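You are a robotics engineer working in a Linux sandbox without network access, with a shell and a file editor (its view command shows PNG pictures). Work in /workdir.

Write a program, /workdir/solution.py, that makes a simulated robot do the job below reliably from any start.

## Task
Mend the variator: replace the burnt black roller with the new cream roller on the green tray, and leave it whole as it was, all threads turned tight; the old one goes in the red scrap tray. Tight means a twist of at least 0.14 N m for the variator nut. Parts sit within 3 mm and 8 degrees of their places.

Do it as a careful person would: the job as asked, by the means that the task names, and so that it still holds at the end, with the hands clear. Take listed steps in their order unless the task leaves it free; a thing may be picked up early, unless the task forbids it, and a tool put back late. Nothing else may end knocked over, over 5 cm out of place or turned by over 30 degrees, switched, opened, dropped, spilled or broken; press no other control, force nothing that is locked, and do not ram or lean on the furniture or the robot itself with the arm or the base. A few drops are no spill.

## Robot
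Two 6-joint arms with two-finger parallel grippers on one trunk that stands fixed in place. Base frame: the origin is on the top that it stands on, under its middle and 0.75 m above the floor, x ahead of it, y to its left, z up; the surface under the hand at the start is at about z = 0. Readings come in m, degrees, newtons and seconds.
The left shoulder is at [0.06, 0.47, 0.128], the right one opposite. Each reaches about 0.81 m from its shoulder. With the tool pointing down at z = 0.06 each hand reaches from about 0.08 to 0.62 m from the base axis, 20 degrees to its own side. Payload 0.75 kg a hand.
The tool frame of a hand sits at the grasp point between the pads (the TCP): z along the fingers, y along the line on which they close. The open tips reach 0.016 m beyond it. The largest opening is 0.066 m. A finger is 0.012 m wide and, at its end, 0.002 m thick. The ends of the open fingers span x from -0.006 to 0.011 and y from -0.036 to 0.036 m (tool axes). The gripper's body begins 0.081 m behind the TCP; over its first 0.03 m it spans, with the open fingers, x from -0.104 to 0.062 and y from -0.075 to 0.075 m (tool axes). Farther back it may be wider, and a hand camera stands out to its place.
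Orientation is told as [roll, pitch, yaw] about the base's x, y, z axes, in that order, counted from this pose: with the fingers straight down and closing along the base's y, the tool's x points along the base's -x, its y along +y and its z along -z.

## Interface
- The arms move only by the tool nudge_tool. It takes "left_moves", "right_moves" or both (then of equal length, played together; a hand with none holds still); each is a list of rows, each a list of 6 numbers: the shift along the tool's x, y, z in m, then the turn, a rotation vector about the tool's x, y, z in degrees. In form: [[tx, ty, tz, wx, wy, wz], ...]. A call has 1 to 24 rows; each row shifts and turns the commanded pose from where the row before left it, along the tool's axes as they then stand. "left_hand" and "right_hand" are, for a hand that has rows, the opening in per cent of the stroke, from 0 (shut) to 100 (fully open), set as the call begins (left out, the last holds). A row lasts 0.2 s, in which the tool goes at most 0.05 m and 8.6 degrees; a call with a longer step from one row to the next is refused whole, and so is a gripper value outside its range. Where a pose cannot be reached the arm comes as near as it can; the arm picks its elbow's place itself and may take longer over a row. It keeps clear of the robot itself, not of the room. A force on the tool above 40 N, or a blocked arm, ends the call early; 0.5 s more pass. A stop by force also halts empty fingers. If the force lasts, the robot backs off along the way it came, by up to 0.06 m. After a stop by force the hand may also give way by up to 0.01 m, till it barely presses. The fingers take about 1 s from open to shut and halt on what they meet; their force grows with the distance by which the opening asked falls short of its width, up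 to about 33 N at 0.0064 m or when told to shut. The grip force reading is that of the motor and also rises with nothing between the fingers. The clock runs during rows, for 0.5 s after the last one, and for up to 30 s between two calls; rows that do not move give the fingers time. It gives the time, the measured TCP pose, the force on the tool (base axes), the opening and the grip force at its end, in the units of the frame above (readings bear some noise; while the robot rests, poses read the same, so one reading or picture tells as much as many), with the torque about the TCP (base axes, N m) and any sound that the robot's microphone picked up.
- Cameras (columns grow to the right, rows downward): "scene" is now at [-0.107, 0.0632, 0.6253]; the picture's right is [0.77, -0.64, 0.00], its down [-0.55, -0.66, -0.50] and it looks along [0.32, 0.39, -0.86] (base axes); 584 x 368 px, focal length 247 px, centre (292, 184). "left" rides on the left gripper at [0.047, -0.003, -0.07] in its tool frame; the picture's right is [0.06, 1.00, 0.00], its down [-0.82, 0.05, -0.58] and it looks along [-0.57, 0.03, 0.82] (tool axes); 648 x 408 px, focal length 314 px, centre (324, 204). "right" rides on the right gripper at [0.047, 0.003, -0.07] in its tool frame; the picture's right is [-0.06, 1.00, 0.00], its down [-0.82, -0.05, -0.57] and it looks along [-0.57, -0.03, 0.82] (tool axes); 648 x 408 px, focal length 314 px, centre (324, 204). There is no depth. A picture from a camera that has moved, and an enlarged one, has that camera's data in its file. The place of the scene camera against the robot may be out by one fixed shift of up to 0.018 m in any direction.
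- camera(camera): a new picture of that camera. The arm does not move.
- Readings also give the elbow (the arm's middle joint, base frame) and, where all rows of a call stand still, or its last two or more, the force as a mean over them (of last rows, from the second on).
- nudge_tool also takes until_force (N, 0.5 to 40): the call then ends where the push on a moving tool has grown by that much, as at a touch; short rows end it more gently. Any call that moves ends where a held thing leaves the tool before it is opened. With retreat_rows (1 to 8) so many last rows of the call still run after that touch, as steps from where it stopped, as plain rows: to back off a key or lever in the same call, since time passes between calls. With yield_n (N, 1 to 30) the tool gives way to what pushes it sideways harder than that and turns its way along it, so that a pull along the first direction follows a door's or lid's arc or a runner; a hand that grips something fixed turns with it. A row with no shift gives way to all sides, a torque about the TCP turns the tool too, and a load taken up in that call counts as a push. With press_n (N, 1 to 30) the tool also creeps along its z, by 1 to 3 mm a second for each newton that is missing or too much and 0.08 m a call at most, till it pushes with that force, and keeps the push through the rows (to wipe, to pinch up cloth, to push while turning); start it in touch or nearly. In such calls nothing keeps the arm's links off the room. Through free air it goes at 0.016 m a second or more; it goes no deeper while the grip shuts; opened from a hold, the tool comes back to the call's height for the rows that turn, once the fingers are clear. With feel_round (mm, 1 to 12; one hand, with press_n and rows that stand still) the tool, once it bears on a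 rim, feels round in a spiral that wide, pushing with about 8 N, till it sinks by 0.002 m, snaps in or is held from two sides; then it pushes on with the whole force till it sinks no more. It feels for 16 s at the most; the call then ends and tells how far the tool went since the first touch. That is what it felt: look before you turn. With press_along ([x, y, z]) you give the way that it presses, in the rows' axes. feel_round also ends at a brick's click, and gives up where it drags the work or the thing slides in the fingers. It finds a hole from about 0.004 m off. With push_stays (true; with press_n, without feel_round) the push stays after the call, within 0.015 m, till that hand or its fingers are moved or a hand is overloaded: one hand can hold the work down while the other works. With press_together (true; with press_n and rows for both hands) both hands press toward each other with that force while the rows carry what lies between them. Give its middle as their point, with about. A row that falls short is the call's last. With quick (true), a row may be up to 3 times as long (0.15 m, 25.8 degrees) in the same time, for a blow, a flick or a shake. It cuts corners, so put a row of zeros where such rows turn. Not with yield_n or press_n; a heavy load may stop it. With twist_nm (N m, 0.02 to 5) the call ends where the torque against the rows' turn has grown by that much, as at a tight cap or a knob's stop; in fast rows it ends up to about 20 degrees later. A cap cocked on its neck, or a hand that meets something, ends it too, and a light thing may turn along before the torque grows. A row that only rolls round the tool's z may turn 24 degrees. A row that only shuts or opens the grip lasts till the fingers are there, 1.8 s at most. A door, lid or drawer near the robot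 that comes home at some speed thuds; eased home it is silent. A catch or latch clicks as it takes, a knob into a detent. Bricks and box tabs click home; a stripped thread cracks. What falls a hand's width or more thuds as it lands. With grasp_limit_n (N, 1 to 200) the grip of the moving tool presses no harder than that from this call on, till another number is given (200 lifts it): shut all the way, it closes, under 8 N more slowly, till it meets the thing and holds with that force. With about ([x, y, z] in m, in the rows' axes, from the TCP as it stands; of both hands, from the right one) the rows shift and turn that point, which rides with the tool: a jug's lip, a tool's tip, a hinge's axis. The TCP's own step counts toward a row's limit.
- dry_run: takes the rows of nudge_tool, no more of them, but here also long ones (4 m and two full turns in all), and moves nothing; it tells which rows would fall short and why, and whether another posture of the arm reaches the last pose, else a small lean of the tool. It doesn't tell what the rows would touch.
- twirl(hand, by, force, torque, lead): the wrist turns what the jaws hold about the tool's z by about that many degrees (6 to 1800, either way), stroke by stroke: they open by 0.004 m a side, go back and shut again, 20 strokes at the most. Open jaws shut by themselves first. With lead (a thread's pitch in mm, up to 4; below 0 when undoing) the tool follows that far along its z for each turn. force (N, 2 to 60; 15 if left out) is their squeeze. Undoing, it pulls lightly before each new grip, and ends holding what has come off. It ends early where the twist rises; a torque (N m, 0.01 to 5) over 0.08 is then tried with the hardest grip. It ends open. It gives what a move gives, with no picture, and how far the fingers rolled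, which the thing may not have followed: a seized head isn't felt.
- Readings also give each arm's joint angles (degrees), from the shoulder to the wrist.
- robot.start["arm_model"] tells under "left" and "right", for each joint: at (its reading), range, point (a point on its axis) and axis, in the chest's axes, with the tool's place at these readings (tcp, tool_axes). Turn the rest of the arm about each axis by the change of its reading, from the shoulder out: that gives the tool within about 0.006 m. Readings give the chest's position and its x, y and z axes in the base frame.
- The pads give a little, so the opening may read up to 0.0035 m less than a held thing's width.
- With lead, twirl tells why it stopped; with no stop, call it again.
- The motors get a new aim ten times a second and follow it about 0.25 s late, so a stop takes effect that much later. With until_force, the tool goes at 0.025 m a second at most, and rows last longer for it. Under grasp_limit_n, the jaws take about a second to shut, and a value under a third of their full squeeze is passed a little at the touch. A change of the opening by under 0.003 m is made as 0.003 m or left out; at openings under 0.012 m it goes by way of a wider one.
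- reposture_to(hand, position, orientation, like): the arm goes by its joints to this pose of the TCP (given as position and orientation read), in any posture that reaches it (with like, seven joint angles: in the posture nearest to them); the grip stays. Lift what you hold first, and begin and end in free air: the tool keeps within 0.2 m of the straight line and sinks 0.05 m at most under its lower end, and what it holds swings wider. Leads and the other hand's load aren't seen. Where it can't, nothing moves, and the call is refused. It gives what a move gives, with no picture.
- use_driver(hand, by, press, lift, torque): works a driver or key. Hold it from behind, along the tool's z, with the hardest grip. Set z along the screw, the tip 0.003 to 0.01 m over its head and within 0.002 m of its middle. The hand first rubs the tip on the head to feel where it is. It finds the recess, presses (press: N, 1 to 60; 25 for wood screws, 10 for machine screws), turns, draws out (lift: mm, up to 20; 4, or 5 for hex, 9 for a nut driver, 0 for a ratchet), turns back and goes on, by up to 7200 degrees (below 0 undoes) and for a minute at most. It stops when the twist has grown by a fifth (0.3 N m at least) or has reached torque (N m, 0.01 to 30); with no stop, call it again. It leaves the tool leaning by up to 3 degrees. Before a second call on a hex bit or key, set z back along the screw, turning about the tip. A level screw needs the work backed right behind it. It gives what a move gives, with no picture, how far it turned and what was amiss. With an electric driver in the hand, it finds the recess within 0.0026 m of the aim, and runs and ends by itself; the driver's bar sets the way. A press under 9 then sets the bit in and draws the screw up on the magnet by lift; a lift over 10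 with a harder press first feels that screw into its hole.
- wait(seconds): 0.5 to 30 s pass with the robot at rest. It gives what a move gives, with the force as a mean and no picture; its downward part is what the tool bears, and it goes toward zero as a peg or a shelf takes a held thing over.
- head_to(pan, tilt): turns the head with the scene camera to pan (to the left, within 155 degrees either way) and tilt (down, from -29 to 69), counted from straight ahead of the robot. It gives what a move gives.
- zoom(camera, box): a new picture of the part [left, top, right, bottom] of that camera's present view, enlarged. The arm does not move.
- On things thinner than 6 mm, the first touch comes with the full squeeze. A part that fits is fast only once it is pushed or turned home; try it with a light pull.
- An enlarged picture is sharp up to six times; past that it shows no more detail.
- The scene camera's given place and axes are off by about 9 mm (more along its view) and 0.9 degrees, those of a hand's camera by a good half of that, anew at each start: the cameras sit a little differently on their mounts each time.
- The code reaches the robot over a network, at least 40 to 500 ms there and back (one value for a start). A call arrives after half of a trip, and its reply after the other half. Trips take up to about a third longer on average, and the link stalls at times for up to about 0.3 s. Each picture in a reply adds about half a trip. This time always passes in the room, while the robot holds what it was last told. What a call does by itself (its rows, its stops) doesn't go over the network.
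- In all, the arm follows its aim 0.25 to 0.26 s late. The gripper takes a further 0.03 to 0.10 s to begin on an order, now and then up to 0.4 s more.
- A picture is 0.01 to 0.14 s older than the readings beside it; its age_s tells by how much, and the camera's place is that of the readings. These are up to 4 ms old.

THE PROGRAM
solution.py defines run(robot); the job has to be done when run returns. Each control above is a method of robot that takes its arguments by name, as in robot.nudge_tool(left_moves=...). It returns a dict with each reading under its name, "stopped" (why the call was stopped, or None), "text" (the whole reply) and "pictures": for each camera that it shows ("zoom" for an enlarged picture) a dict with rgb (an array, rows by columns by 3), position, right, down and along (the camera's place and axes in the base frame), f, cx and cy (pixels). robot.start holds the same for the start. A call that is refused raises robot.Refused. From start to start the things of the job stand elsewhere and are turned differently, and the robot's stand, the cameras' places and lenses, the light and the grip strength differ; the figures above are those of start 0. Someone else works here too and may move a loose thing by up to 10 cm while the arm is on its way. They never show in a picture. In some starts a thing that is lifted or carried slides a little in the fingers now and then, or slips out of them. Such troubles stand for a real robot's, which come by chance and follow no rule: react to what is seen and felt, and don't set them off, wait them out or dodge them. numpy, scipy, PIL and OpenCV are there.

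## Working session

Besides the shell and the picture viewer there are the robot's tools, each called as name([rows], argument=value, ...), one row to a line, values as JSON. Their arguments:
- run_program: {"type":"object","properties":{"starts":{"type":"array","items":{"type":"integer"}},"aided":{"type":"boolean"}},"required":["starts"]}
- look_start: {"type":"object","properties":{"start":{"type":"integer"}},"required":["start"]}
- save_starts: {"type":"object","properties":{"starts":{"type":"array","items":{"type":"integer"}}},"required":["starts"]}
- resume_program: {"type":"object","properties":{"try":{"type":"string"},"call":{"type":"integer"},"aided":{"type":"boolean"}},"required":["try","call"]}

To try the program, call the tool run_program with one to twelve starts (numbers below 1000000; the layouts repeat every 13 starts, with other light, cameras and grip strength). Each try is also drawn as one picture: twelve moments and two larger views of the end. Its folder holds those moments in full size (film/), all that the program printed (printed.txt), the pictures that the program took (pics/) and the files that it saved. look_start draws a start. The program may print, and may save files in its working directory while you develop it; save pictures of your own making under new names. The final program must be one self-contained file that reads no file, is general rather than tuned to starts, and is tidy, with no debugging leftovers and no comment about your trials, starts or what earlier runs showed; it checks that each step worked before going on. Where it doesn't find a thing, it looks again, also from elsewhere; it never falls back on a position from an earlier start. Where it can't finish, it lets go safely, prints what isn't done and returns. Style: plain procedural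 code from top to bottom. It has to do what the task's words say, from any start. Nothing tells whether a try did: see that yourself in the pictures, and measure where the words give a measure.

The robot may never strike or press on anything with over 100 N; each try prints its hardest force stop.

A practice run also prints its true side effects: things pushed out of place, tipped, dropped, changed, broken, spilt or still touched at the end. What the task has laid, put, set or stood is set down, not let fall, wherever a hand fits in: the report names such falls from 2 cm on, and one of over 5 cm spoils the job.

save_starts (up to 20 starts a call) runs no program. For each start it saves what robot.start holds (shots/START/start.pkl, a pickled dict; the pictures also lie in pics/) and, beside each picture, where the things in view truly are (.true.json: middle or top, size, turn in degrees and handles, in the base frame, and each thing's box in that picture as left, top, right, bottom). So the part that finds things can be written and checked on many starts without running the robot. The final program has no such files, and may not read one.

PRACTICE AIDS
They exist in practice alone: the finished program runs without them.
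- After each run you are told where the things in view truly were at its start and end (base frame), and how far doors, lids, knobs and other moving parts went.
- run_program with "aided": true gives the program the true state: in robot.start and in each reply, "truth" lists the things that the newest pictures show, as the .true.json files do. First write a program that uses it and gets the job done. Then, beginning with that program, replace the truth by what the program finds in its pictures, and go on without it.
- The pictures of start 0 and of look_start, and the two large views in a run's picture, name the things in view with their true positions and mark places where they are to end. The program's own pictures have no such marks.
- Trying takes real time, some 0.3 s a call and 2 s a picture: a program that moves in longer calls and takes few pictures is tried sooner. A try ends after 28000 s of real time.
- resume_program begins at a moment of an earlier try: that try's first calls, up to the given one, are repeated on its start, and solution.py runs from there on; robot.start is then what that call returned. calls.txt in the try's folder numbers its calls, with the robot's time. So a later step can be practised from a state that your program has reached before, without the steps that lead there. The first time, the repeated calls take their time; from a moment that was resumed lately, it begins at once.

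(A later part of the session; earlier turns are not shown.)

```bash
cd /workdir/dev && ls && cat a_head.py b_geom.py c_arm.py
```

```text
L
a_head.py
b_geom.py
c_arm.py
core.py
d_shapes.py
data4.pkl
dbg.py
drift.py
e1.py
e2.py
e3.py
e4.py
e5.py
e_find.py
f_job.py
fing.pkl
h_run.py
kin.py
ld.py
lib0.py
mk.py
mk.sh
mont.py
off.py
old
sub.py
t1.py
t10.py
t11.py
t2.py
t3.py
t4.py
t5.py
t6.py
t7.py
t8.py
t9.py
util.py
vis.py
x0.py
x1.py
x2.py
x3.py
x4.py
x5.py
x6.py
x7.py
z_dev.py
"""Mends the variator with the left arm: nut, collar and ramp plate come off, the burnt roller is
exchanged for the new one, and the stack goes back on and is screwed tight."""
import math

import cv2
import numpy as np
from scipy.spatial.transform import Rotation

# ---------------------------------------------------------------- sizes (m)

SHOULDER = np.array([0.06, 0.47])
POINT_DOWN = np.diag([-1.0, 1.0, -1.0])
UP = np.array([0.0, 0.0, 1.0])
TIP = 0.016                    # fingertips beyond the TCP
PAD = 0.0035                   # middle of the fingertips along the tool's x
STROKE = 0.066
# Corners of a finger's outline in the tool frame, y counted from its inner face.
FINGER = np.array([[0.00854, 0.00016, 0.01599], [-0.00144, -0.00016, 0.01506],
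                   [0.01527, 0.01747, -0.02003], [-0.02376, 0.00610, -0.04492]])
TOUCH = 5.0                    # upward force (N) that is more than the joints' friction
CLEAR = 0.135                  # TCP height at which a held part passes over the variator

SHAFT_TOP, PITCH = 0.089, 0.00175
NUT_FREE = 0.0842               # height of the nut's foot at which it leaves the thread
TIGHT = 0.26                   # twist (N m) read at the wrist, friction included
POCKET_RING, POCKET_FLOOR = 0.036, 0.030
SEAT = {'plate': 0.050, 'collar': 0.064, 'nut': 0.0735}
TRAY_FLOOR = 0.004
BACK = 0.42                    # x beyond which tall clutter stands on the bench
BENCH_MIDDLE, BENCH_REACH = np.array([0.25, 0.25, 0.0]), 0.28     # the part of the bench that is searched

S = {}                         # what is known of the robot and the job during a run


class Trouble(Exception):
    """A step did not work."""

# ---------------------------------------------------------------- geometry

def pose(R=np.eye(3), t=(0, 0, 0)):
    M = np.eye(4)
    M[:3, :3], M[:3, 3] = R, t
    return M


def inverse(M):
    return pose(M[:3, :3].T, -M[:3, :3].T @ M[:3, 3])


def apply(M, P):
    return np.asarray(P) @ M[:3, :3].T + M[:3, 3]


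def turn(vector):
    return Rotation.from_rotvec(vector).as_matrix()


def turn_z(degrees):
    return turn([0, 0, math.radians(degrees)])


def change(x):
    """The pose for a shift x[:3] and a rotation vector x[3:]."""
    return pose(turn(x[3:6]), x[:3])


def standing(x, y, z=0.0, yaw=0.0):
    return pose(turn_z(yaw), (x, y, z))


def yaw_of(M):
    return math.degrees(math.atan2(M[1, 0], M[0, 0]))


def lean_of(M):
    return math.degrees(math.acos(min(1.0, abs(M[2, 2]))))


def wrap(angle, period=360.0):
    return (angle + period / 2) % period - period / 2


def bearing(p):
    return math.degrees(math.atan2(p[1] - SHOULDER[1], p[0] - SHOULDER[0]))


def between(a, b):
    """The smallest rotation that takes the direction a to b."""
    axis = np.cross(a, b)
    size = np.linalg.norm(axis)
    return turn(axis / (size + 1e-12) * math.atan2(size, np.dot(a, b)))


def ring(radius, z, count, centre=(0, 0), start=0.0, end=360.0):
    """Outline samples, each a point and a tangent."""
    a = np.radians(start + (np.arange(count) + 0.5) / count * (end - start))
    points = np.c_[centre[0] + radius * np.cos(a), centre[1] + radius * np.sin(a), np.full(count, z)]
    return np.stack([points, np.c_[-np.sin(a), np.cos(a), np.zeros(count)]], 1)


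def segment(a, b, count, start=0.0, end=1.0):
    a, b = np.array(a, float), np.array(b, float)
    part = start + (np.arange(count)[:, None] + 0.5) / count * (end - start)
    return np.stack([a + part * (b - a), np.tile((b - a) / np.linalg.norm(b - a), (count, 1))], 1)


def moved(M, outline):
    return np.stack([apply(M, outline[:, 0]), outline[:, 1] @ M[:3, :3].T], 1)


def sixfold(outline):
    return np.concatenate([moved(pose(turn_z(60 * k)), outline) for k in range(6)])


def grid(*axes):
    return np.stack(np.meshgrid(*axes, indexing='ij'), -1).reshape(-1, len(axes))


def span(reach, step):
    return np.arange(-round(reach / step), round(reach / step) + 1) * step


def changes(rows):
    """Poses for rows of x, y, z and yaw in degrees."""
    M = np.tile(np.eye(4), (len(rows), 1, 1))
    M[:, :3, :3] = Rotation.from_euler('z', rows[:, 3:], degrees=True).as_matrix()
    M[:, :3, 3] = rows[:, :3]
    return M


# ---------------------------------------------------------------- outlines in pictures

def pixels(pic, P):
    return pic['f'] * P[..., :2] / np.maximum(P[..., 2:], 1e-3) + (pic['cx'], pic['cy'])


def trace(pic, M, outline):
    """Pixels and pixel normals of an outline at one pose or many poses in the camera frame."""
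    R = np.swapaxes(M[..., :3, :3], -1, -2)
    P = outline[:, 0] @ R + M[..., None, :3, 3]
    uv = pixels(pic, P)
    along = pixels(pic, P + 1e-4 * outline[:, 1] @ R) - uv
    along /= np.linalg.norm(along, axis=-1, keepdims=True) + 1e-12
    return uv, along[..., ::-1] * (1, -1)


def smoothed(pic, blur=0.7):
    if ('smooth', blur) not in pic:
        pic['smooth', blur] = cv2.GaussianBlur(20 * np.sqrt(pic['rgb'].astype(np.float32) + 8), (0, 0), blur)
    return pic['smooth', blur]


def sample(image, uv):
    uv = (uv - 0.5).astype(np.float32)
    flat = uv.reshape(-1, uv.shape[-2], 2)
    values = cv2.remap(image, flat[..., 0], flat[..., 1], cv2.INTER_LINEAR, borderMode=cv2.BORDER_REPLICATE)
    return values.reshape(uv.shape[:-1] + image.shape[2:])


def in_view(pic, uv):
    """Whether pixels lie in the picture and are not covered by the fingers."""
    h, w = pic['rgb'].shape[:2]
    inside = (uv > 3).all(-1) & (uv < (w - 3, h - 3)).all(-1)
    return inside & (sample(pic['covered'], uv) == 0) if 'covered' in pic else inside


def support(pic, poses, outline, blur):
    """For each pose, how much of the outline lies along edges of the picture (0 to 1)."""
    image = smoothed(pic, blur)
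    gx, gy = (cv2.Sobel(image, cv2.CV_32F, a, 1 - a) * (0.3 * blur) for a in (1, 0))
    tensor = np.dstack([(gx * gx - gy * gy).sum(2), 2 * (gx * gy).sum(2), (gx * gx + gy * gy).sum(2)])
    scores = []
    for first in range(0, len(poses), 1000):
        uv, n = trace(pic, poses[first:first + 1000], outline)
        t = sample(tensor, uv)
        aligned = t[..., 0] * (n[..., 0] ** 2 - n[..., 1] ** 2) + t[..., 1] * 2 * n[..., 0] * n[..., 1]
        across, along = (np.sqrt(np.maximum(t[..., 2] + sign * aligned, 0) / 2) for sign in (1, -1))
        edge = np.maximum(across - 1.5 * along, 0)
        seen = in_view(pic, uv)
        scores.append((edge / (edge + 12) * seen).sum(1) / (seen.sum(1) + 0.15 * len(outline)))
    return np.concatenate(scores)


def best_pose(pic, M, outline, rows, blur):
    """The best supported of the poses that rows of x, y, z and yaw make of M."""
    poses = M @ changes(rows)
    return poses[support(pic, poses, outline, blur).argmax()]


def edges_near(pic, uv, normal, reach):
    """The likeliest edge along each normal, and a weight for it."""
    s = np.arange(-reach - 1.5, reach + 1.51, 0.5)
    line = uv[:, None] + s[:, None] * normal[:, None]
    side = normal[:, None, ::-1] * (1, -1)
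    profile = sum(sample(smoothed(pic), line + k * side) for k in (-1.5, 0, 1.5)) / 3
    slope, s = np.linalg.norm(profile[:, 2:] - profile[:, :-2], axis=2), s[2:-2]
    mid = slope[:, 1:-1]
    merit = (mid >= slope[:, :-2]) & (mid > slope[:, 2:])
    merit = merit * np.minimum(mid, 14 + 0.1 * mid) * np.exp(-(s / reach) ** 2)
    k, i = merit.argmax(1), np.arange(len(uv))
    a, b, c = slope[i, k], slope[i, k + 1], slope[i, k + 2]
    offset = s[k] + np.clip(0.25 * (a - c) / np.minimum(a - 2 * b + c, -1e-6), -0.5, 0.5)
    weight = np.clip((b - 2.5) / 6, 0, 1) * (merit.max(1) > 0) * in_view(pic, uv)
    return uv + offset[:, None] * normal, weight


def refine(views, M, freedom, reaches, pivot=(0, 0, 0)):
    """Fits a pose (in the camera frame) to the edges of views, each a picture and an outline.

    freedom tells how far each shift (m) and turn (degrees) about the pivot may be off.
    Returns the pose and the share of the visible outline that lies on an edge."""
    freedom = np.r_[freedom[:3], np.radians(freedom[3:])]
    before, after, x = M @ pose(t=pivot), pose(t=-np.array(pivot)), np.zeros(6)
    for reach in reaches:
        found, seen = [], 0
        for pic, outline in views:
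            uv, normal = trace(pic, M, outline)
            found.append((pic, outline[:, 0], normal, *edges_near(pic, uv, normal, reach)))
            seen += in_view(pic, uv).sum()

        def misses(x):
            fit = before @ change(x * freedom) @ after
            return np.concatenate([((pixels(pic, apply(fit, P)) - q) * n).sum(1) for pic, P, n, q, _ in found])

        weight, width = np.concatenate([f[4] for f in found]), max(0.5, reach / 4)
        for _ in range(5):
            miss = misses(x)
            slopes = np.stack([(misses(x + d) - miss) * 100 for d in np.eye(6) / 100], 1)
            w = weight / (1 + (miss / width) ** 2) / (3 * width) ** 2
            x = x - np.linalg.solve(slopes.T @ (slopes * w[:, None]) + np.eye(6), slopes.T @ (miss * w) + x)
        M = before @ change(x * freedom) @ after
    return M, float((weight * (np.abs(misses(x)) < 0.9)).sum() / (seen + 10))

# ---------------------------------------------------------------- the arm

def note(reply):
    S['reply'] = reply
    R = Rotation.from_euler('xyz', reply['left_orientation'], degrees=True).as_matrix() @ POINT_DOWN
    S['read'], S['width'] = pose(R, reply['left_position']), reply['left_gripper_width']
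    return reply


def lean_error(p):
    """The rotation from the read to the true hand; it swings round with the shoulder."""
    return turn_z(bearing(p)) @ S['error'] @ turn_z(-bearing(p))


def corrected(read):
    return pose(lean_error(read[:3, 3]) @ read[:3, :3], read[:3, 3] + S['rise'] * UP)


def hand():
    return corrected(S['read'])


def here():
    return hand()[:3, 3]


def hand_yaw():
    return yaw_of(hand() @ pose(POINT_DOWN))


def command(p, yaw):
    """The pose to command for an upright hand at a true place and yaw."""
    return pose(lean_error(p).T @ turn_z(yaw) @ POINT_DOWN, p - S['rise'] * UP)


def play(poses, **options):
    """Sends the hand through commanded poses; False if the robot stopped on the way."""
    for first in range(0, len(poses), 24):
        rows, path = [], [S['aim']] + poses[first:first + 24]
        for a, b in zip(path, path[1:]):
            step = inverse(a) @ b
            rows.append([*step[:3, 3].tolist(), *Rotation.from_matrix(step[:3, :3]).as_rotvec(True).tolist()])
        S['aim'] = path[-1]
        reply = note(S['robot'].nudge_tool(left_moves=rows, **options))
        if reply['stopped'] or 'out of reach' in reply['text']:
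            log(S['reply'])  #D
            return False
    return True


def command_afresh():
    """Gives the command as an absolute pose, since a stop shifts it by an unknown amount."""
    S['aim'] = command(S['goal'], S['yaw'])
    angles = Rotation.from_matrix(S['aim'][:3, :3] @ POINT_DOWN).as_euler('xyz', degrees=True)
    note(S['robot'].reposture_to(hand='left', position=S['aim'][:3, 3].tolist(), orientation=angles.tolist(),
                                 like=S['reply']['left_joint angles']))
    say('  AFRESH')  #D


def move(p=None, yaw=None, step=0.03, spin=8.0, rest=0, opening=None, **options):
    """Moves the command along a straight line; False if stopped. The yaw counts on past a full turn."""
    p0, yaw0 = S['goal'], S['yaw']
    p = p0 if p is None else np.array(p, float)
    yaw = yaw0 if yaw is None else yaw
    if opening is not None:
        options['left_hand'] = float(np.clip(100 * opening / STROKE, 0, 100))
    behind = Rotation.from_matrix(S['aim'][:3, :3].T @ command(p0, yaw0)[:3, :3]).magnitude()
    count = max(1, math.ceil(np.linalg.norm(p - p0) / step), math.ceil(abs(yaw - yaw0) / spin))
    parts = [0] * int(behind > 0.002 or spin > 8) + [k / count for k in range(1, count + 1)] + [1] * rest
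    done = play([command(p0 + (p - p0) * k, yaw0 + (yaw - yaw0) * k) for k in parts], **options)
    if done:
        S['goal'], S['yaw'] = p, yaw
    else:
        S['goal'], S['yaw'] = here(), (yaw + yaw0) / 2 + wrap(hand_yaw() - (yaw + yaw0) / 2)
        command_afresh()
    log(S['reply'])  #D
    if S['held'] and S['width'] < SHAPES[S['held']]['width'] - 0.006:
        lose_hold()
    return done


def lose_hold():
    name, S['held'] = S['held'], None
    S['lost'][name] = here()
    raise Trouble(f'the {name} slipped out of the fingers')


def roll(yaw, spin=22.0, **options):
    return move(yaw=yaw, spin=spin, **options)


def wrist_yaw(p, yaw, period=360.0, near=None):
    """Of the yaws that are alike, the one that the wrist can take at p and that is nearest to another."""
    near = S['yaw'] + bearing(p) - bearing(here()) if near is None else near
    choices = bearing(p) + wrap(yaw - bearing(p), period) + period * np.arange(-6, 7)
    choices = choices[np.abs(choices - bearing(p)) <= max(160, period / 2)]
    return choices[np.abs(choices - near).argmin()]


def roomy_yaw(p):
    """The yaw at p that keeps the gripper's bulky side off the arm's foot and the clutter at the back."""
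    return bearing(p) + (0 if p[0] < BACK - 0.11 else np.clip(wrap(180 - bearing(p)), -160, 160))


def travel(p, yaw=None, opening=None):
    """Goes to p at a height that clears the variator."""
    p, start = np.array(p, float), S['goal']
    yaw = S['yaw'] + bearing(p) - bearing(start) if yaw is None else yaw
    swing = yaw - S['yaw'] - bearing(p) + bearing(start)
    height, done = max(p[2], CLEAR), True
    if np.linalg.norm(p[:2] - start[:2]) > 0.012 or abs(swing) > 20:
        if start[2] < height - 0.003:
            done = move((*start[:2], height))
        if abs(swing) > 80:
            done = done and roll(S['yaw'] + swing - math.copysign(30, swing))
        if height > p[2]:
            done = done and move((*p[:2], height), yaw, opening=opening)
    if not (done and move(p, yaw, opening=opening)):
        raise Trouble('the arm was stopped on its way')


def steer(p):
    """The next command, seen from above, that brings the hand over p against the joints' friction."""
    slack = S['goal'][:2] + 0.8 * (p - here())[:2] - p[:2]
    return p[:2] + np.clip(slack, -0.006, 0.006)


def centre_on(p, across):
    for _ in range(5):
        if np.linalg.norm((p - here())[:2]) < across:
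            return
        move((*steer(p), S['goal'][2]))


def descend(p, across=None, stride=0.02):
    """Comes down to the height of p in ever shorter steps; False if the hand meets something before.

    With across, it steers to end that near to p."""
    for _ in range(40):
        miss = p - here()
        if miss[2] > -0.0007:
            if across:
                centre_on(p, across)
            return True
        astray = across and np.linalg.norm(miss[:2]) > across
        down = min(stride, -0.6 * miss[2] if miss[2] < -0.007 else 0.0015 if astray else min(-miss[2], 0.003))
        goal = (*(steer(p) if across else S['goal'][:2]), min(S['goal'][2], here()[2] - 0.002) - down)
        guard = dict(until_force=12) if down > 0.003 else {}
        if not move(goal, step=0.005, **guard) or S['reply']['left_wrist_force'][2] > TOUCH:
            return False
        if S['goal'][2] < here()[2] - 0.025:
            break
    S['goal'] = here()
    command_afresh()
    raise Trouble('the hand does not get down there')


def touch_down(depth):
    """Goes straight down by depth at the most; whether the hand met something."""
    return not descend(here() - depth * UP, stride=0.0025)


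def go_up(by, force=18):
    return move((*S['goal'][:2], here()[2] + by + 0.005), step=0.005, until_force=force)


def shut():
    move(here(), opening=0, rest=4)
    return S['width']


def release(by=0.012):
    S['held'] = None
    move(here(), opening=S['width'] + by, rest=3)


# ---------------------------------------------------------------- the hand camera

NOMINAL_MOUNT = pose(turn([-0.49031, -0.46187, 1.45964]), (0.04732, -0.00287, -0.06993))


def given_camera(pic):
    axes = np.stack([pic['right'], pic['down'], pic['along']], 1)
    return pose(Rotation.from_matrix(axes).as_matrix(), pic['position'])


def finger_corners(width, side):
    return (FINGER + (0, width / 2, 0)) * (1, side, 1)


def finger_outline(width):
    parts = []
    for side in (-1, 1):
        near, far, back, inner = finger_corners(width, side)
        parts += [segment(near, back, 24, 0.03), segment(near, far, 8, 0.2, 0.9), segment(far, inner, 30, 0.03)]
    return np.concatenate(parts)


def cover_fingers(pic):
    covered = np.zeros(pic['rgb'].shape[:2], np.uint8)
    for side in (-1, 1):
        near, far, back, inner = pixels(pic, apply(inverse(S['mount']), finger_corners(pic['width'], side)))
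        shape = [near, far, far + 3 * (inner - far), near + 4 * (back - near)]
        cv2.fillPoly(covered, [np.round(shape).astype(np.int32)], 255)
    pic['covered'] = cv2.dilate(covered, np.ones((5, 5), np.uint8))


def photo(centre=None, radius=None):
    """A picture of the hand camera; with a centre and radius in the base frame, enlarged to show that."""
    if centre is None:
        pic = dict(S['robot'].camera(camera='left')['pictures']['left'])
    else:
        w, h = S['lens']['size']
        P = apply(inverse(hand() @ S['mount']), centre)
        size = np.array([w, h]) * np.clip(2 * radius * S['lens']['f'] / max(P[2], 0.02) / h, 0.25, 1)
        corner = np.clip(pixels(S['lens'], P) - size / 2, 0, (w, h) - size)
        box = [int(round(v)) for v in (*corner, *(corner + size))]
        pic = dict(S['robot'].zoom(camera='left', box=box)['pictures']['zoom'])
    pic['read'], pic['width'] = given_camera(pic) @ inverse(NOMINAL_MOUNT), S['width']
    cover_fingers(pic)
    keep(pic)  #D
    return pic


def camera_of(pic):
    return corrected(pic['read']) @ S['mount']


def fit_mount(pics):
    """Finds where the camera sits on the gripper from the fingers' outlines."""
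    views = [({k: v for k, v in pic.items() if k != 'covered'}, finger_outline(pic['width'])) for pic in pics]
    poses = inverse(NOMINAL_MOUNT) @ changes(grid(*[span(0.011, 0.001)] * 3, [0]))
    score = sum(support(pic, poses, outline[::3], 2.0) for pic, outline in views)
    fits = []
    for _ in range(4):
        start = poses[score.argmax()]
        score[np.linalg.norm(poses[:, :3, 3] - start[:3, 3], axis=1) < 0.003] = 0
        fits.append(refine(views, start, [0.003] * 3 + [0.7] * 3, (5, 4, 3, 2, 2)))
    M, quality = max(fits, key=lambda fit: fit[1])
    return inverse(M), quality


def level_by(pic, M):
    """Corrects the hand's lean and height by a thing seen at M whose frame stands upright on the bench."""
    seen = camera_of(pic) @ M
    swing = turn_z(bearing(pic['read'][:3, 3]))
    S['error'] = swing.T @ between(seen[:3, 2], UP) @ swing @ S['error']
    shift = -(camera_of(pic) @ M)[2, 3]
    S['rise'] += shift
    S['goal'] = S['goal'] + shift * UP
```

```bash
cd /workdir/dev && cat d_shapes.py e_find.py
```

```text
# ---------------------------------------------------------------- the parts' outlines
# Each is given in the part's own frame (origin at its foot, z up) for an eye at a place in that frame.

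def flank(radius, low, high, eye, count=24):
    """The sides of an upright cylinder and the near half of its foot."""
    facing = math.degrees(math.atan2(eye[1], eye[0]))
    half = math.degrees(math.acos(min(1.0, radius / (math.hypot(eye[0], eye[1]) + 1e-9))))
    ends = [turn_z(facing + side * half)[:2, 0] * radius for side in (-1, 1)]
    return np.concatenate([ring(radius, low, count // 2, start=facing - half, end=facing + half)] +
                          [segment((*end, low), (*end, high), count // 6, 0.1, 0.9) for end in ends])


def unhidden(outline, eye, solid):
    """The part of an outline from which the way to the eye is not blocked by a solid."""
    way = eye - outline[:, 0]
    way /= np.linalg.norm(way, axis=1, keepdims=True)
    return outline[~solid(outline[:, None, 0] + way[:, None] * np.arange(0.003, 0.08, 0.002)[:, None]).any(1)]


def nut_top():
    """The hexagon and the bore, at the size that they appear to have in this run's pictures."""
    size = np.median(S['nut sizes'])
    flat = segment((0.011 * size, -0.00635, 0.013), (0.011 * size, 0.00635, 0.013), 8, 0.1, 0.9)
    return np.concatenate([sixfold(flat), ring(0.0064 * size, 0.013, 24)])


def nut_outline(eye):
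    return np.concatenate([nut_top(), flank(0.0135, 0.001, 0.002, eye)[:12]])


def collar_outline(eye):
    return np.concatenate([ring(0.0124, 0.0084, 48), ring(0.0093, 0.009, 32), flank(0.0124, 0.0005, 0.0084, eye)])


def plate_outline(eye):
    holes = sixfold(ring(0.00475, 0.002, 16, turn_z(30)[:2, 0] * 0.038))
    return np.concatenate([ring(0.054, 0.002, 120), holes])


def roller_outline(eye):
    """The roller lies with its axis along y."""
    lying = pose(turn([-math.pi / 2, 0, 0]), (0, 0, 0.01))
    x, y, z = apply(inverse(lying), eye)
    facing = math.degrees(math.atan2(y, x))
    parts = [segment((*side, -0.006), (*side, 0.006), 14)
             for side in (turn_z(facing + a)[:2, 0] * 0.01 for a in np.degrees(np.arccos(0.01 / math.hypot(x, y))) * np.array([-1, 1]))]
    for end in (-1, 1):
        parts.append(ring(0.0097, end * 0.0071, 16, start=facing - 80, end=facing + 80))
        if end * z > 0.02:
            parts.append(ring(0.0097, end * 0.0071, 14, start=facing + 100, end=facing + 260))
    return moved(lying, np.concatenate(parts))


def in_shaft(P):
    r, z = np.hypot(P[..., 0], P[..., 1]), P[..., 2]
    return (r < 0.0065) & (z < SHAFT_TOP) | (r < 0.009) & (z < 0.072)


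def in_open_pulley(P):
    r, z = np.hypot(P[..., 0], P[..., 1]), P[..., 2]
    a = np.radians(wrap(np.degrees(np.arctan2(P[..., 1], P[..., 0])), 60))
    rollers = (np.hypot(r * np.cos(a) - POCKET_RING, z - 0.04) < 0.0105) & (np.abs(r * np.sin(a)) < 0.008)
    return rollers | in_shaft(P) | (r < 0.0125) & (z < 0.047)


def shaft_tip():
    return ring(0.005, SHAFT_TOP, 32)


def open_outline(eye):
    """The variator without its plate: rim, pockets, boss and shaft."""
    pocket = [segment((0.0225, -0.008, 0.04), (0.0225, 0.008, 0.04), 6, 0.1, 0.9)]
    for y in (-0.0108, 0.0108):
        pocket += [segment((0.024, y, 0.04), (0.0516, y, 0.04), 10, 0.1, 0.9)]
    parts = [sixfold(np.concatenate(pocket)), ring(0.056, 0.041, 70), ring(0.0596, 0.041, 90), ring(0.0125, 0.0467, 24)]
    return np.concatenate([unhidden(np.concatenate(parts), eye, in_open_pulley), shaft_tip()])


def closed_outline(eye):
    """The variator with its plate on."""
    return unhidden(moved(pose(t=SEAT['plate'] * UP), plate_outline(eye)), eye, in_shaft)


# radius and middle: the ball that holds the outline; period: the turn after which the part looks the same;
# width, tips, ahead: how it is gripped (the fingertips' height over its foot, its axis along the tool's x).
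SHAPES = {
    'nut': dict(outline=nut_outline, radius=0.016, middle=0.008, period=60, width=0.022, tips=0.0056, ahead=0.0),
    'collar': dict(outline=collar_outline, radius=0.015, middle=0.005, period=0, width=0.025, tips=0.003, ahead=PAD),
    'plate': dict(outline=plate_outline, radius=0.046, middle=0.002, period=60, width=0.028, tips=0.005, ahead=PAD),
    'roller': dict(outline=roller_outline, radius=0.014, middle=0.01, period=180, width=0.015, tips=0.0115, ahead=PAD),
    'open': dict(outline=open_outline, radius=0.05, middle=0.045, period=60),
    'closed': dict(outline=closed_outline, radius=0.046, middle=0.052, period=60),
}
SHAPES['old roller'] = SHAPES['new roller'] = SHAPES['roller']


def fit(pic, name, guess, reach, rise=0.002, swing=None, lean=1.0):
    """A part's pose in the camera frame and the fit's quality. The guess (base frame) may be off by reach
    sideways, by rise in height, by swing degrees in yaw and by lean degrees."""
    shape, M = SHAPES[name], inverse(camera_of(pic)) @ guess
    swing = shape['period'] / 2 if swing is None else swing
    outline = shape['outline'](inverse(M)[:3, 3])
    scale = pic['f'] / np.linalg.norm(apply(M, shape['middle'] * UP))
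    step = max(4 / scale, reach / 10)
    poses = M @ changes(grid(span(reach, step), span(reach, step), span(rise, 2 * step),
                             span(swing, math.degrees(1.5 * step / shape['radius']))))
    score = support(pic, poses, outline[::max(1, len(outline) // 60)], step * scale * 0.6)
    starts, fits = [M], []
    for _ in range(4):
        starts.append(poses[score.argmax()])
        score[np.linalg.norm(poses[:, :3, 3] - starts[-1][:3, 3], axis=1) < 2.5 * step] = 0
    for M in starts:
        freedom = [2 * step, 2 * step, max(rise, 0.001), lean, lean, 4 if shape['period'] else 0.01]
        fits.append(refine([(pic, shape['outline'](inverse(M)[:3, 3]))], M, freedom,
                           (max(7, 1.5 * step * scale), 6, 4, 3, 2, 2), shape['middle'] * UP))
    M, quality = max(fits, key=lambda found: found[1])
    fitted(pic, name, M, quality, guess)  #D
    return M, quality


def upright(M):
    return standing(*M[:3, 3], yaw_of(M))


def picture_of(name, guess, reach):
    return photo(apply(guess, SHAPES[name]['middle'] * UP), SHAPES[name]['radius'] + reach)


# ---------------------------------------------------------------- finding by colour

def tint(colours, channel):
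    """How far red (0), green (1) or blue (2) stands out from the other two."""
    colours = colours.astype(np.float32)
    return (colours[..., channel] - np.delete(colours, channel, -1).max(-1)) / (colours.max(-1) + 20)


def is_tray(colours, colour):
    return tint(colours, 0) > 0.36 if colour == 'red' else tint(colours, 1) > 0.1


def from_above(pic, camera, centre, reach, step):
    """A square of the bench: its points, their colours, and whether they are in view."""
    axis = span(reach, step)
    points = (centre + grid(axis, axis, [0])).reshape(len(axis), len(axis), 3)
    uv = pixels(pic, apply(inverse(camera), points))
    return points, sample(pic['rgb'], uv), in_view(pic, uv)


def find_tray(pic, camera, colour, centre, reach):
    """The pose of the red or the green tray within reach of a place, or None."""
    points, colours, seen = from_above(pic, camera, np.array([*centre[:2], 0.012]), reach + 0.07, 0.002)
    votes = (np.where(is_tray(colours, colour), 1, -1) * seen).astype(np.float32)
    patch, best, tray = grid(span(0.07, 0.002), span(0.07, 0.002), [0]), 0.42, None
    for yaw in range(0, 90, 10):
        size = np.abs(patch @ turn_z(yaw)).max(1).reshape(71, 71)
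        kernel = np.select([size < 0.040, size < 0.052], [1.0, -1.0])
        score = cv2.filter2D(votes, -1, kernel / np.abs(kernel).sum(), borderType=cv2.BORDER_CONSTANT)
        if score.max() > best:
            best, tray = score.max(), standing(*points.reshape(-1, 3)[score.argmax(), :2], TRAY_FLOOR, yaw)
    say('  TRAY', colour, '%.2f' % best, tray is not None and mm(tray[:3, 3])); S['score'] = best  #D
    return tray


def find_stand(pic, camera):
    """Where the variator stands, told by the near side of its blue foot, or None."""
    spots = grid(span(BENCH_REACH, 0.003), span(BENCH_REACH, 0.003), [0]) + BENCH_MIDDLE
    facing = np.degrees(np.arctan2(camera[1, 3] - spots[:, 1], camera[0, 3] - spots[:, 0]))
    poses = inverse(camera) @ changes(np.c_[spots, facing])

    def blue(radius, z):
        arc = ring(radius, z, 16, start=-70, end=70)[:, 0]
        uv = pixels(pic, arc @ np.swapaxes(poses[:, :3, :3], 1, 2) + poses[:, None, :3, 3])
        uv = np.array_split(uv, 4)
        return np.concatenate([np.clip(tint(sample(pic['rgb'], part), 2), 0, 0.2).mean(1) for part in uv])

    score = blue(0.059, 0.013) - blue(0.07, 0.0)
    say('  STAND %.2f' % score.max(), mm(spots[score.argmax()])); S['score'] = score; S['spots'] = spots  #D
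    return standing(*spots[score.argmax()]) if score.max() > 0.065 else None
```

```bash
cd /workdir/dev && cat f_job.py
```

```text
# ---------------------------------------------------------------- looking

def on_axis(z):
    return apply(S['variator'], z * UP)


def see(name, guess, reach, **spread):
    """A part's pose in the base frame, from a new picture."""
    pic = picture_of(name, guess, reach)
    M, quality = fit(pic, name, guess, reach, **spread)
    if quality < 0.45:
        raise Trouble(f'the {name} is not where it was')
    return camera_of(pic) @ M


def see_variator(reach=0.004, rise=0.002, lean=1.0, swing=6):
    """Measures anew where the variator stands and how the hand leans; returns the picture."""
    name = 'open' if 'plate' in S['off'] else 'closed'
    for spread in ((reach, rise, swing, lean), (max(reach, 0.015), max(rise, 0.004), 30, max(lean, 2.0))):
        pic = picture_of(name, S['variator'], spread[0])
        M, quality = fit(pic, name, S['variator'], *spread)
        if quality > 0.55:
            level_by(pic, M)
            seen = camera_of(pic) @ M
            S['variator'] = standing(*apply(seen, 0.06 * UP)[:2], 0, yaw_of(seen))
            return pic
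    raise Trouble('the variator is not where it was')


def over_variator(yaw=None, opening=None, height=0.125):
    travel(on_axis(CLEAR), yaw, opening)
    move(on_axis(height))
    return see_variator(0.008)


def look_over(p, height, side=-90, opening=None):
    """Places the hand at a height so that p is well in its camera's view."""
    yaw = bearing(p) + side
    travel((*(p[:2] - turn_z(yaw)[:2, 0] * 0.4 * (height - p[2])), height), yaw, opening)


def scene_picture():
    pic = dict(S['robot'].camera(camera='scene')['pictures']['scene'])
    keep(pic)  #D
    return pic


def survey():
    """Finds the variator and the trays roughly with the scene camera, turning the head if need be."""
    pan, tilt = S['head']
    for turn_head in (None, (pan - 15, tilt), (pan + 15, tilt - 8), (pan, tilt)):
        if turn_head:
            note(S['robot'].head_to(pan=turn_head[0], tilt=turn_head[1]))
        pic = scene_picture()
        camera = given_camera(pic)
        found = {colour: find_tray(pic, camera, colour, BENCH_MIDDLE, BENCH_REACH) for colour in ('green', 'red')}
        found['variator'] = find_stand(pic, camera)
        if all(M is not None for M in found.values()):
            return found
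    raise Trouble('the variator or a tray is not in sight')


def calibrate():
    """Measures the hand camera's place on the gripper, with the fingers at two openings."""
    for _ in range(3):
        pics = [photo()]
        move(yaw=S['yaw'] + 24, opening=0.04, rest=2)
        pics.append(photo())
        mount, quality = fit_mount(pics)
        move(opening=STROKE, rest=3)
        say('MOUNT', mm(mount[:3, 3] - NOMINAL_MOUNT[:3, 3]), quality)  #D
        if quality > 0.6:
            S['mount'], S['calibrated'] = mount, True
            return
    raise Trouble('the fingers are not made out in the picture')


def get_bearings():
    """Finds the variator with both cameras, and the trays."""
    travel(*S['home'])
    found = survey()
    stand = found['variator'][:3, 3]
    look_over(stand + 0.05 * UP, 0.19, opening=STROKE)
    if not S['calibrated']:
        calibrate()
    S['variator'] = standing(*stand, yaw_of(S['variator']))
    see_variator(0.05, 0.008, 3.0, 30)
    travel(on_axis(CLEAR))
    see_variator(0.012, 0.004, 2.0, 10)
    for colour in ('green', 'red'):
        S[colour] = pose(t=on_axis(0) - stand) @ found[colour]


def see_tray(colour):
    """Goes over a tray and measures where it is."""
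    travel(S[colour][:3, 3] + CLEAR * UP, roomy_yaw(S[colour][:3, 3]))
    pic = photo()
    tray = find_tray(pic, camera_of(pic), colour, S[colour][:3, 3], 0.04)
    if tray is None:
        raise Trouble(f'the {colour} tray is not where it was')
    S[colour] = tray
    return tray


# ---------------------------------------------------------------- handling parts

def grip_place(name, foot, yaw):
    """Where the TCP has to be to grip a part."""
    shape = SHAPES[name]
    return foot + (shape['tips'] + TIP) * UP + turn_z(yaw)[:, 0] * shape['ahead']


def grip(name, p):
    """Comes down to p and shuts the fingers on a part."""
    if not descend(p, 0.0007) and here()[2] > p[2] + 0.0025:
        raise Trouble(f'the fingers met something above the {name}')
    if abs(shut() - SHAPES[name]['width']) > 0.003:
        raise Trouble(f'the fingers did not close on the {name}')


def hold(name, M):
    S['held'], S['in hand'] = name, inverse(pose(turn_z(hand_yaw()) @ POINT_DOWN, here())) @ M


def take(name, M, yaw, sight):
    """Goes to a part at M, looks once more by sight(), and grips it."""
    move(grip_place(name, M[:3, 3], yaw) + 0.016 * UP, yaw, step=0.015, opening=SHAPES[name]['width'] + 0.012)
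    M = sight(M)
    grip(name, grip_place(name, M[:3, 3], yaw))
    hold(name, M)
    parts()  #D


def held_pose():
    return hand() @ S['in hand']


def look_in_hand():
    """Measures how the held part sits between the fingers."""
    name = S['held']
    pic = picture_of(name, held_pose(), 0.005)
    M, quality = fit(pic, name, held_pose(), 0.003, 0.004, 4 if SHAPES[name]['period'] else 0, 3.0)
    say('IN HAND', name, mm(S['in hand'][:3, 3]), '->', mm((S['mount'] @ M)[:3, 3]), 'lean %.1f' % lean_of(S['mount'] @ M))  #D
    parts()  #D
    if quality < 0.4:
        raise Trouble(f'the {name} sits badly in the fingers')
    S['in hand'] = S['mount'] @ M


def holding_at(foot):
    """Where the TCP has to be for the held part's foot to be at a place."""
    return foot - turn_z(S['yaw']) @ POINT_DOWN @ S['in hand'][:3, 3]


def lift(height):
    """Draws the held part straight up until its foot is at that height."""
    if not go_up(height - held_pose()[2, 3]):
        raise Trouble(f"the {S['held']} is stuck")
    look_in_hand()


def set_down(spot):
    """Stands the held part on a level place and backs off."""
    name = S['held']
    travel(spot + CLEAR * UP, roomy_yaw(spot))
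    descend(holding_at(spot + 0.005 * UP), stride=0.05)
    if not touch_down(0.02):
        raise Trouble(f'nothing was felt under the {name}')
    S['loose'][name] = upright(held_pose())
    release()
    move(S['goal'] + 0.04 * UP, step=0.015)
    S['loose'][name] = upright(see(name, S['loose'][name], 0.008, rise=0.004))
    parts()  #D


def free_spot(name):
    """A bare place on the bench near the variator."""
    size = 0.056 if name == 'plate' else 0.02
    spots = grid(np.arange(0.02 + size, BACK - 0.11, 0.01), np.arange(0.12 + size, 0.53 - size, 0.01))
    things = [(SHOULDER, 0.195 - size), (S['variator'][:2, 3], 0.08 if name == 'plate' else 0.105)]
    things += [(S[tray][:2, 3], 0.075) for tray in ('green', 'red')]
    things += [(M[:2, 3], 0.08 if other == 'plate' else 0.045) for other, M in S['loose'].items() if other != name]
    room = np.min([np.linalg.norm(spots - centre, axis=1) - radius - size for centre, radius in things], 0)
    cost = np.linalg.norm(spots - S['variator'][:2, 3], axis=1) + 20 * np.maximum(-room, 0)
    return np.array([*spots[cost.argmin()], 0.0])


def park():
    set_down(free_spot(S['held']))


def grip_yaw(name, M):
    """The hand's yaw for gripping a loose part."""
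    p = M[:3, 3]
    if name == 'nut':
        return wrist_yaw(p, yaw_of(M) + 90, 60, roomy_yaw(p))
    if name.endswith('roller'):
        return wrist_yaw(p, yaw_of(M), 180, roomy_yaw(p))
    return roomy_yaw(p)


def fetch(name):
    """Picks up a loose part."""
    M, fine = S['loose'][name], 5 if SHAPES[name]['period'] else 0
    travel(M[:3, 3] + 0.07 * UP, grip_yaw(name, M), SHAPES[name]['width'] + 0.012)
    M = upright(see(name, M, 0.01, rise=0.004))
    take(name, M, grip_yaw(name, M), lambda M: upright(see(name, M, 0.003, swing=fine)))
    del S['loose'][name]
    lift(M[2, 3] + 0.02)


# ---------------------------------------------------------------- the nut

def see_nut(pic, foot, spread):
    """The height and yaw of the nut on the shaft; its foot is within spread of a height."""
    V, outline = inverse(camera_of(pic)) @ S['variator'], nut_top()
    rows = grid(span(0.0008, 0.0004), span(0.0008, 0.0004), foot + span(spread, 0.0005), span(30, 3))
    M, quality = refine([(pic, outline)], best_pose(pic, V, outline[::2], rows, 2.0),
                        [0.002, 0.002, 0.003, 0.1, 0.1, 3], (4, 3, 2, 2), 0.013 * UP)
    # The line of sight to the nut's top meets the shaft's axis at the true height.
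    (farther, top), aside = np.linalg.lstsq(np.c_[apply(M, 0.013 * UP), -V[:3, 2]], V[:3, 3], rcond=None)[:2]
    say('NUT', mm((inverse(V) @ M)[:3, 3]), mm(top - 0.013), 'size %.3f' % (farther * np.median(S['nut sizes'])), 'aside', mm(aside ** 0.5), 'yaw %.1f' % yaw_of(camera_of(pic) @ M), 'q %.2f' % quality); parts('nut', 'pulley')  #D
    if quality < 0.5 or aside > 0.0015 ** 2 or abs(farther - 1) > 0.04:
        raise Trouble('the nut is not seen on the shaft')
    S['nut sizes'].append(farther * np.median(S['nut sizes']))
    return top - 0.013, yaw_of(camera_of(pic) @ M)


def grip_nut(foot, end, spread=0.002):
    """Grips the nut on the shaft with the wrist near one end of its travel; returns the nut's height."""
    start = bearing(on_axis(0)) + end
    if abs(S['yaw'] - start) > 35:
        roll(S['yaw'] + 60 * round((start - S['yaw']) / 60))
    foot, yaw = see_nut(see_variator(), foot, spread)
    yaw = wrist_yaw(on_axis(0), yaw + 90, 60, start)
    p = grip_place('nut', on_axis(foot), yaw)
    move((*steer(p), max(S['goal'][2], p[2] + (0.003 if here()[2] < p[2] - 0.001 else -0.003))), yaw)
    grip('nut', p)
    return foot


def turn_nut(by, spin=22.0, **options):
    """Turns the gripped nut, following its thread; counterclockwise is positive. Returns how far it went."""
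    yaw = S['yaw']
    if spin > 8:
        move(S['goal'] + PITCH * by / 360 * UP * (0.5 if by > 0 else 1))
        roll(yaw + by, spin, **options)
    else:
        move(S['goal'] + PITCH * by / 360 * UP, yaw + by, spin=spin, **options)
    return S['yaw'] - yaw


def stroke_room(sign):
    return sign * 168 - (S['yaw'] - bearing(here()))


def let_go_of_nut():
    S['held'] = None
    move(here(), opening=0.036, rest=2)


def unscrew_nut():
    """Ends with the nut in the hand, above the shaft."""
    over_variator(bearing(on_axis(0)) - 135, 0.036, 0.118)
    foot, spread = 0.078, 0.007
    for stroke in range(16):
        foot, spread = grip_nut(foot, -135, spread), 0.002
        turned = turn_nut(48, 4.0) if foot < SEAT['nut'] + 0.001 else 0
        turned += turn_nut(stroke_room(1))
        foot = min(foot + PITCH * turned / 360, NUT_FREE + 0.0012)
        say('TURNED', turned, mm(foot))  #D
        if foot > NUT_FREE or stroke > 8:
            start = here()[2]
            hold('nut', standing(*on_axis(foot), S['yaw'] + 90))
            if go_up(0.012, 10) and here()[2] > start + 0.006:
                S['off'].add('nut')
                lift(SHAFT_TOP + 0.012)
                return
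        let_go_of_nut()
    raise Trouble('the nut does not come off')


def start_nut():
    """Sets the held nut on the shaft and gives it the first turn."""
    travel(on_axis(CLEAR), bearing(on_axis(0)) + 160)
    for _ in range(5):
        move(holding_at(on_axis(SHAFT_TOP + 0.012)), step=0.01)
        look_in_hand()
        see_variator()
        if descend(holding_at(on_axis(SHAFT_TOP + 0.001)), 0.0004):
            touch_down(0.009)
        say('FOOT', mm(held_pose()[2, 3])); parts('nut', 'pulley')  #D
        if held_pose()[2, 3] < SHAFT_TOP - 0.0025:
            S['held'] = None
            S['off'].remove('nut')
            move(here() - 0.003 * UP)
            turn_nut(stroke_room(-1), 8.0, twist_nm=0.15)
            let_go_of_nut()
            return
        go_up(0.014)
    raise Trouble('the nut does not find the shaft')


def twist():
    return S['reply']['left_wrist_torque'][2]


def tighten_nut():
    foot, spread = 0.078, 0.007
    for _ in range(16):
        foot, spread = grip_nut(foot, 135, spread), 0.002
        if foot > SEAT['nut'] + 0.002:
            foot += PITCH / 360 * turn_nut(stroke_room(-1), twist_nm=0.12)
        else:
            turn_nut(stroke_room(-1), 6.0, twist_nm=0.08)
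            while stroke_room(-1) < -6 and twist() < TIGHT:
                turn_nut(-6, 3.0)
        tight = twist() >= TIGHT
        let_go_of_nut()
        if tight:
            if abs(see_nut(see_variator(), foot, 0.003)[0] - SEAT['nut']) > 0.002:
                raise Trouble('the nut binds before it is down')
            return
    raise Trouble('the nut does not get tight')


def put_on_nut():
    if 'nut' in S['off']:
        fetch('nut')
        start_nut()
    else:
        over_variator(bearing(on_axis(0)) + 135, 0.036, 0.118)
    tighten_nut()


# ---------------------------------------------------------------- collar and plate

def seat_of(name):
    see_variator()
    return S['variator'] @ pose(t=SEAT[name] * UP)


def take_off(name):
    if name in S['off']:
        return
    if name == 'nut':
        unscrew_nut()
    else:
        over_variator(bearing(on_axis(0)), SHAPES[name]['width'] + 0.012)
        take(name, S['variator'] @ pose(t=SEAT[name] * UP), S['yaw'], lambda _: seat_of(name))
        S['off'].add(name)
        lift(SHAFT_TOP + 0.008)
    park()


def put_on(name):
    if name not in S['off']:
        return
    if name == 'plate':
        over_variator(bearing(on_axis(0)), 0.04)
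    fetch(name)
    travel(on_axis(CLEAR), wrist_yaw(on_axis(0), yaw_of(S['variator']) - yaw_of(pose(POINT_DOWN) @ S['in hand'])))
    move(holding_at(on_axis(SHAFT_TOP + 0.012)), step=0.01)
    look_in_hand()
    if name == 'collar':
        see_variator()
    if descend(holding_at(on_axis(0.075)), 0.0008) and descend(holding_at(on_axis(SEAT[name] + 0.003))):
        touch_down(0.009)
    say('FOOT', mm(held_pose()[2, 3])); parts()  #D
    if abs(held_pose()[2, 3] - SEAT[name]) > 0.0028:
        raise Trouble(f'the {name} does not go down to its seat')
    release()
    S['off'].remove(name)
    go_up(0.125 - here()[2])
    see_variator()
    parts()  #D


# ---------------------------------------------------------------- the rollers

def pocket(k):
    return S['variator'] @ pose(turn_z(60 * k)) @ pose(t=(POCKET_RING, 0, POCKET_FLOOR))


def shade(pic, M):
    """How light the top of a roller is."""
    uv = pixels(pic, apply(inverse(camera_of(pic)) @ M, grid(span(0.004, 0.002), span(0.004, 0.002), [0.0195])))
    return np.median(sample(pic['rgb'], uv[None])[0].sum(1))


def pocket_yaw():
    """The hand's yaw at the pocket: the camera on the outer side, unless the wrist cannot turn so far."""
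    M = pocket(S['pocket'])
    yaw = wrist_yaw(M[:3, 3], yaw_of(M) + 180)
    return yaw if abs(yaw - bearing(M[:3, 3])) < 168 else wrist_yaw(M[:3, 3], yaw_of(M))


def see_pocket(_=None):
    see_variator()
    return pocket(S['pocket'])


def scrap_old_roller():
    if 'old roller' in S['off']:
        fetch('old roller')
    else:
        over_variator(bearing(on_axis(0)), STROKE, CLEAR)
        pic = photo()
        shades = [shade(pic, pocket(k)) for k in range(6)]
        say('SHADES', shades)  #D
        if min(shades) > 0.7 * sorted(shades)[1]:
            raise Trouble('no roller looks burnt')
        S['pocket'] = int(np.argmin(shades))
        travel((*pocket(S['pocket'])[:2, 3], CLEAR), pocket_yaw(), 0.027)
        take('old roller', see_pocket(), pocket_yaw(), see_pocket)
        S['off'].add('old roller')
        lift(0.06)
    set_down(see_tray('red')[:3, 3] - (0.008, 0, 0))


def fit_new_roller():
    if 'new roller' not in S['loose']:
        S['loose']['new roller'] = upright(see('new roller', see_tray('green'), 0.012, rise=0.004))
    fetch('new roller')
    travel((*pocket(S['pocket'])[:2, 3], CLEAR), pocket_yaw())
    for aside in (0, 0.0006, -0.0006, 0.0012, -0.0012):
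        move(holding_at(see_pocket()[:3, 3] + 0.024 * UP), pocket_yaw(), step=0.015)
        look_in_hand()
        M = see_pocket()
        if descend(holding_at(apply(M, (0, aside, 0.011))), 0.0004):
            touch_down(0.016)
        say('FOOT', mm(held_pose()[2, 3] - M[2, 3])); parts()  #D
        if held_pose()[2, 3] < M[2, 3] + 0.003:
            break
        go_up(0.02)
    else:
        raise Trouble('the new roller does not go into its pocket')
    release(0.008)
    go_up(0.03)
    see('roller', see_pocket(), 0.003, swing=4)
    parts()  #D
```

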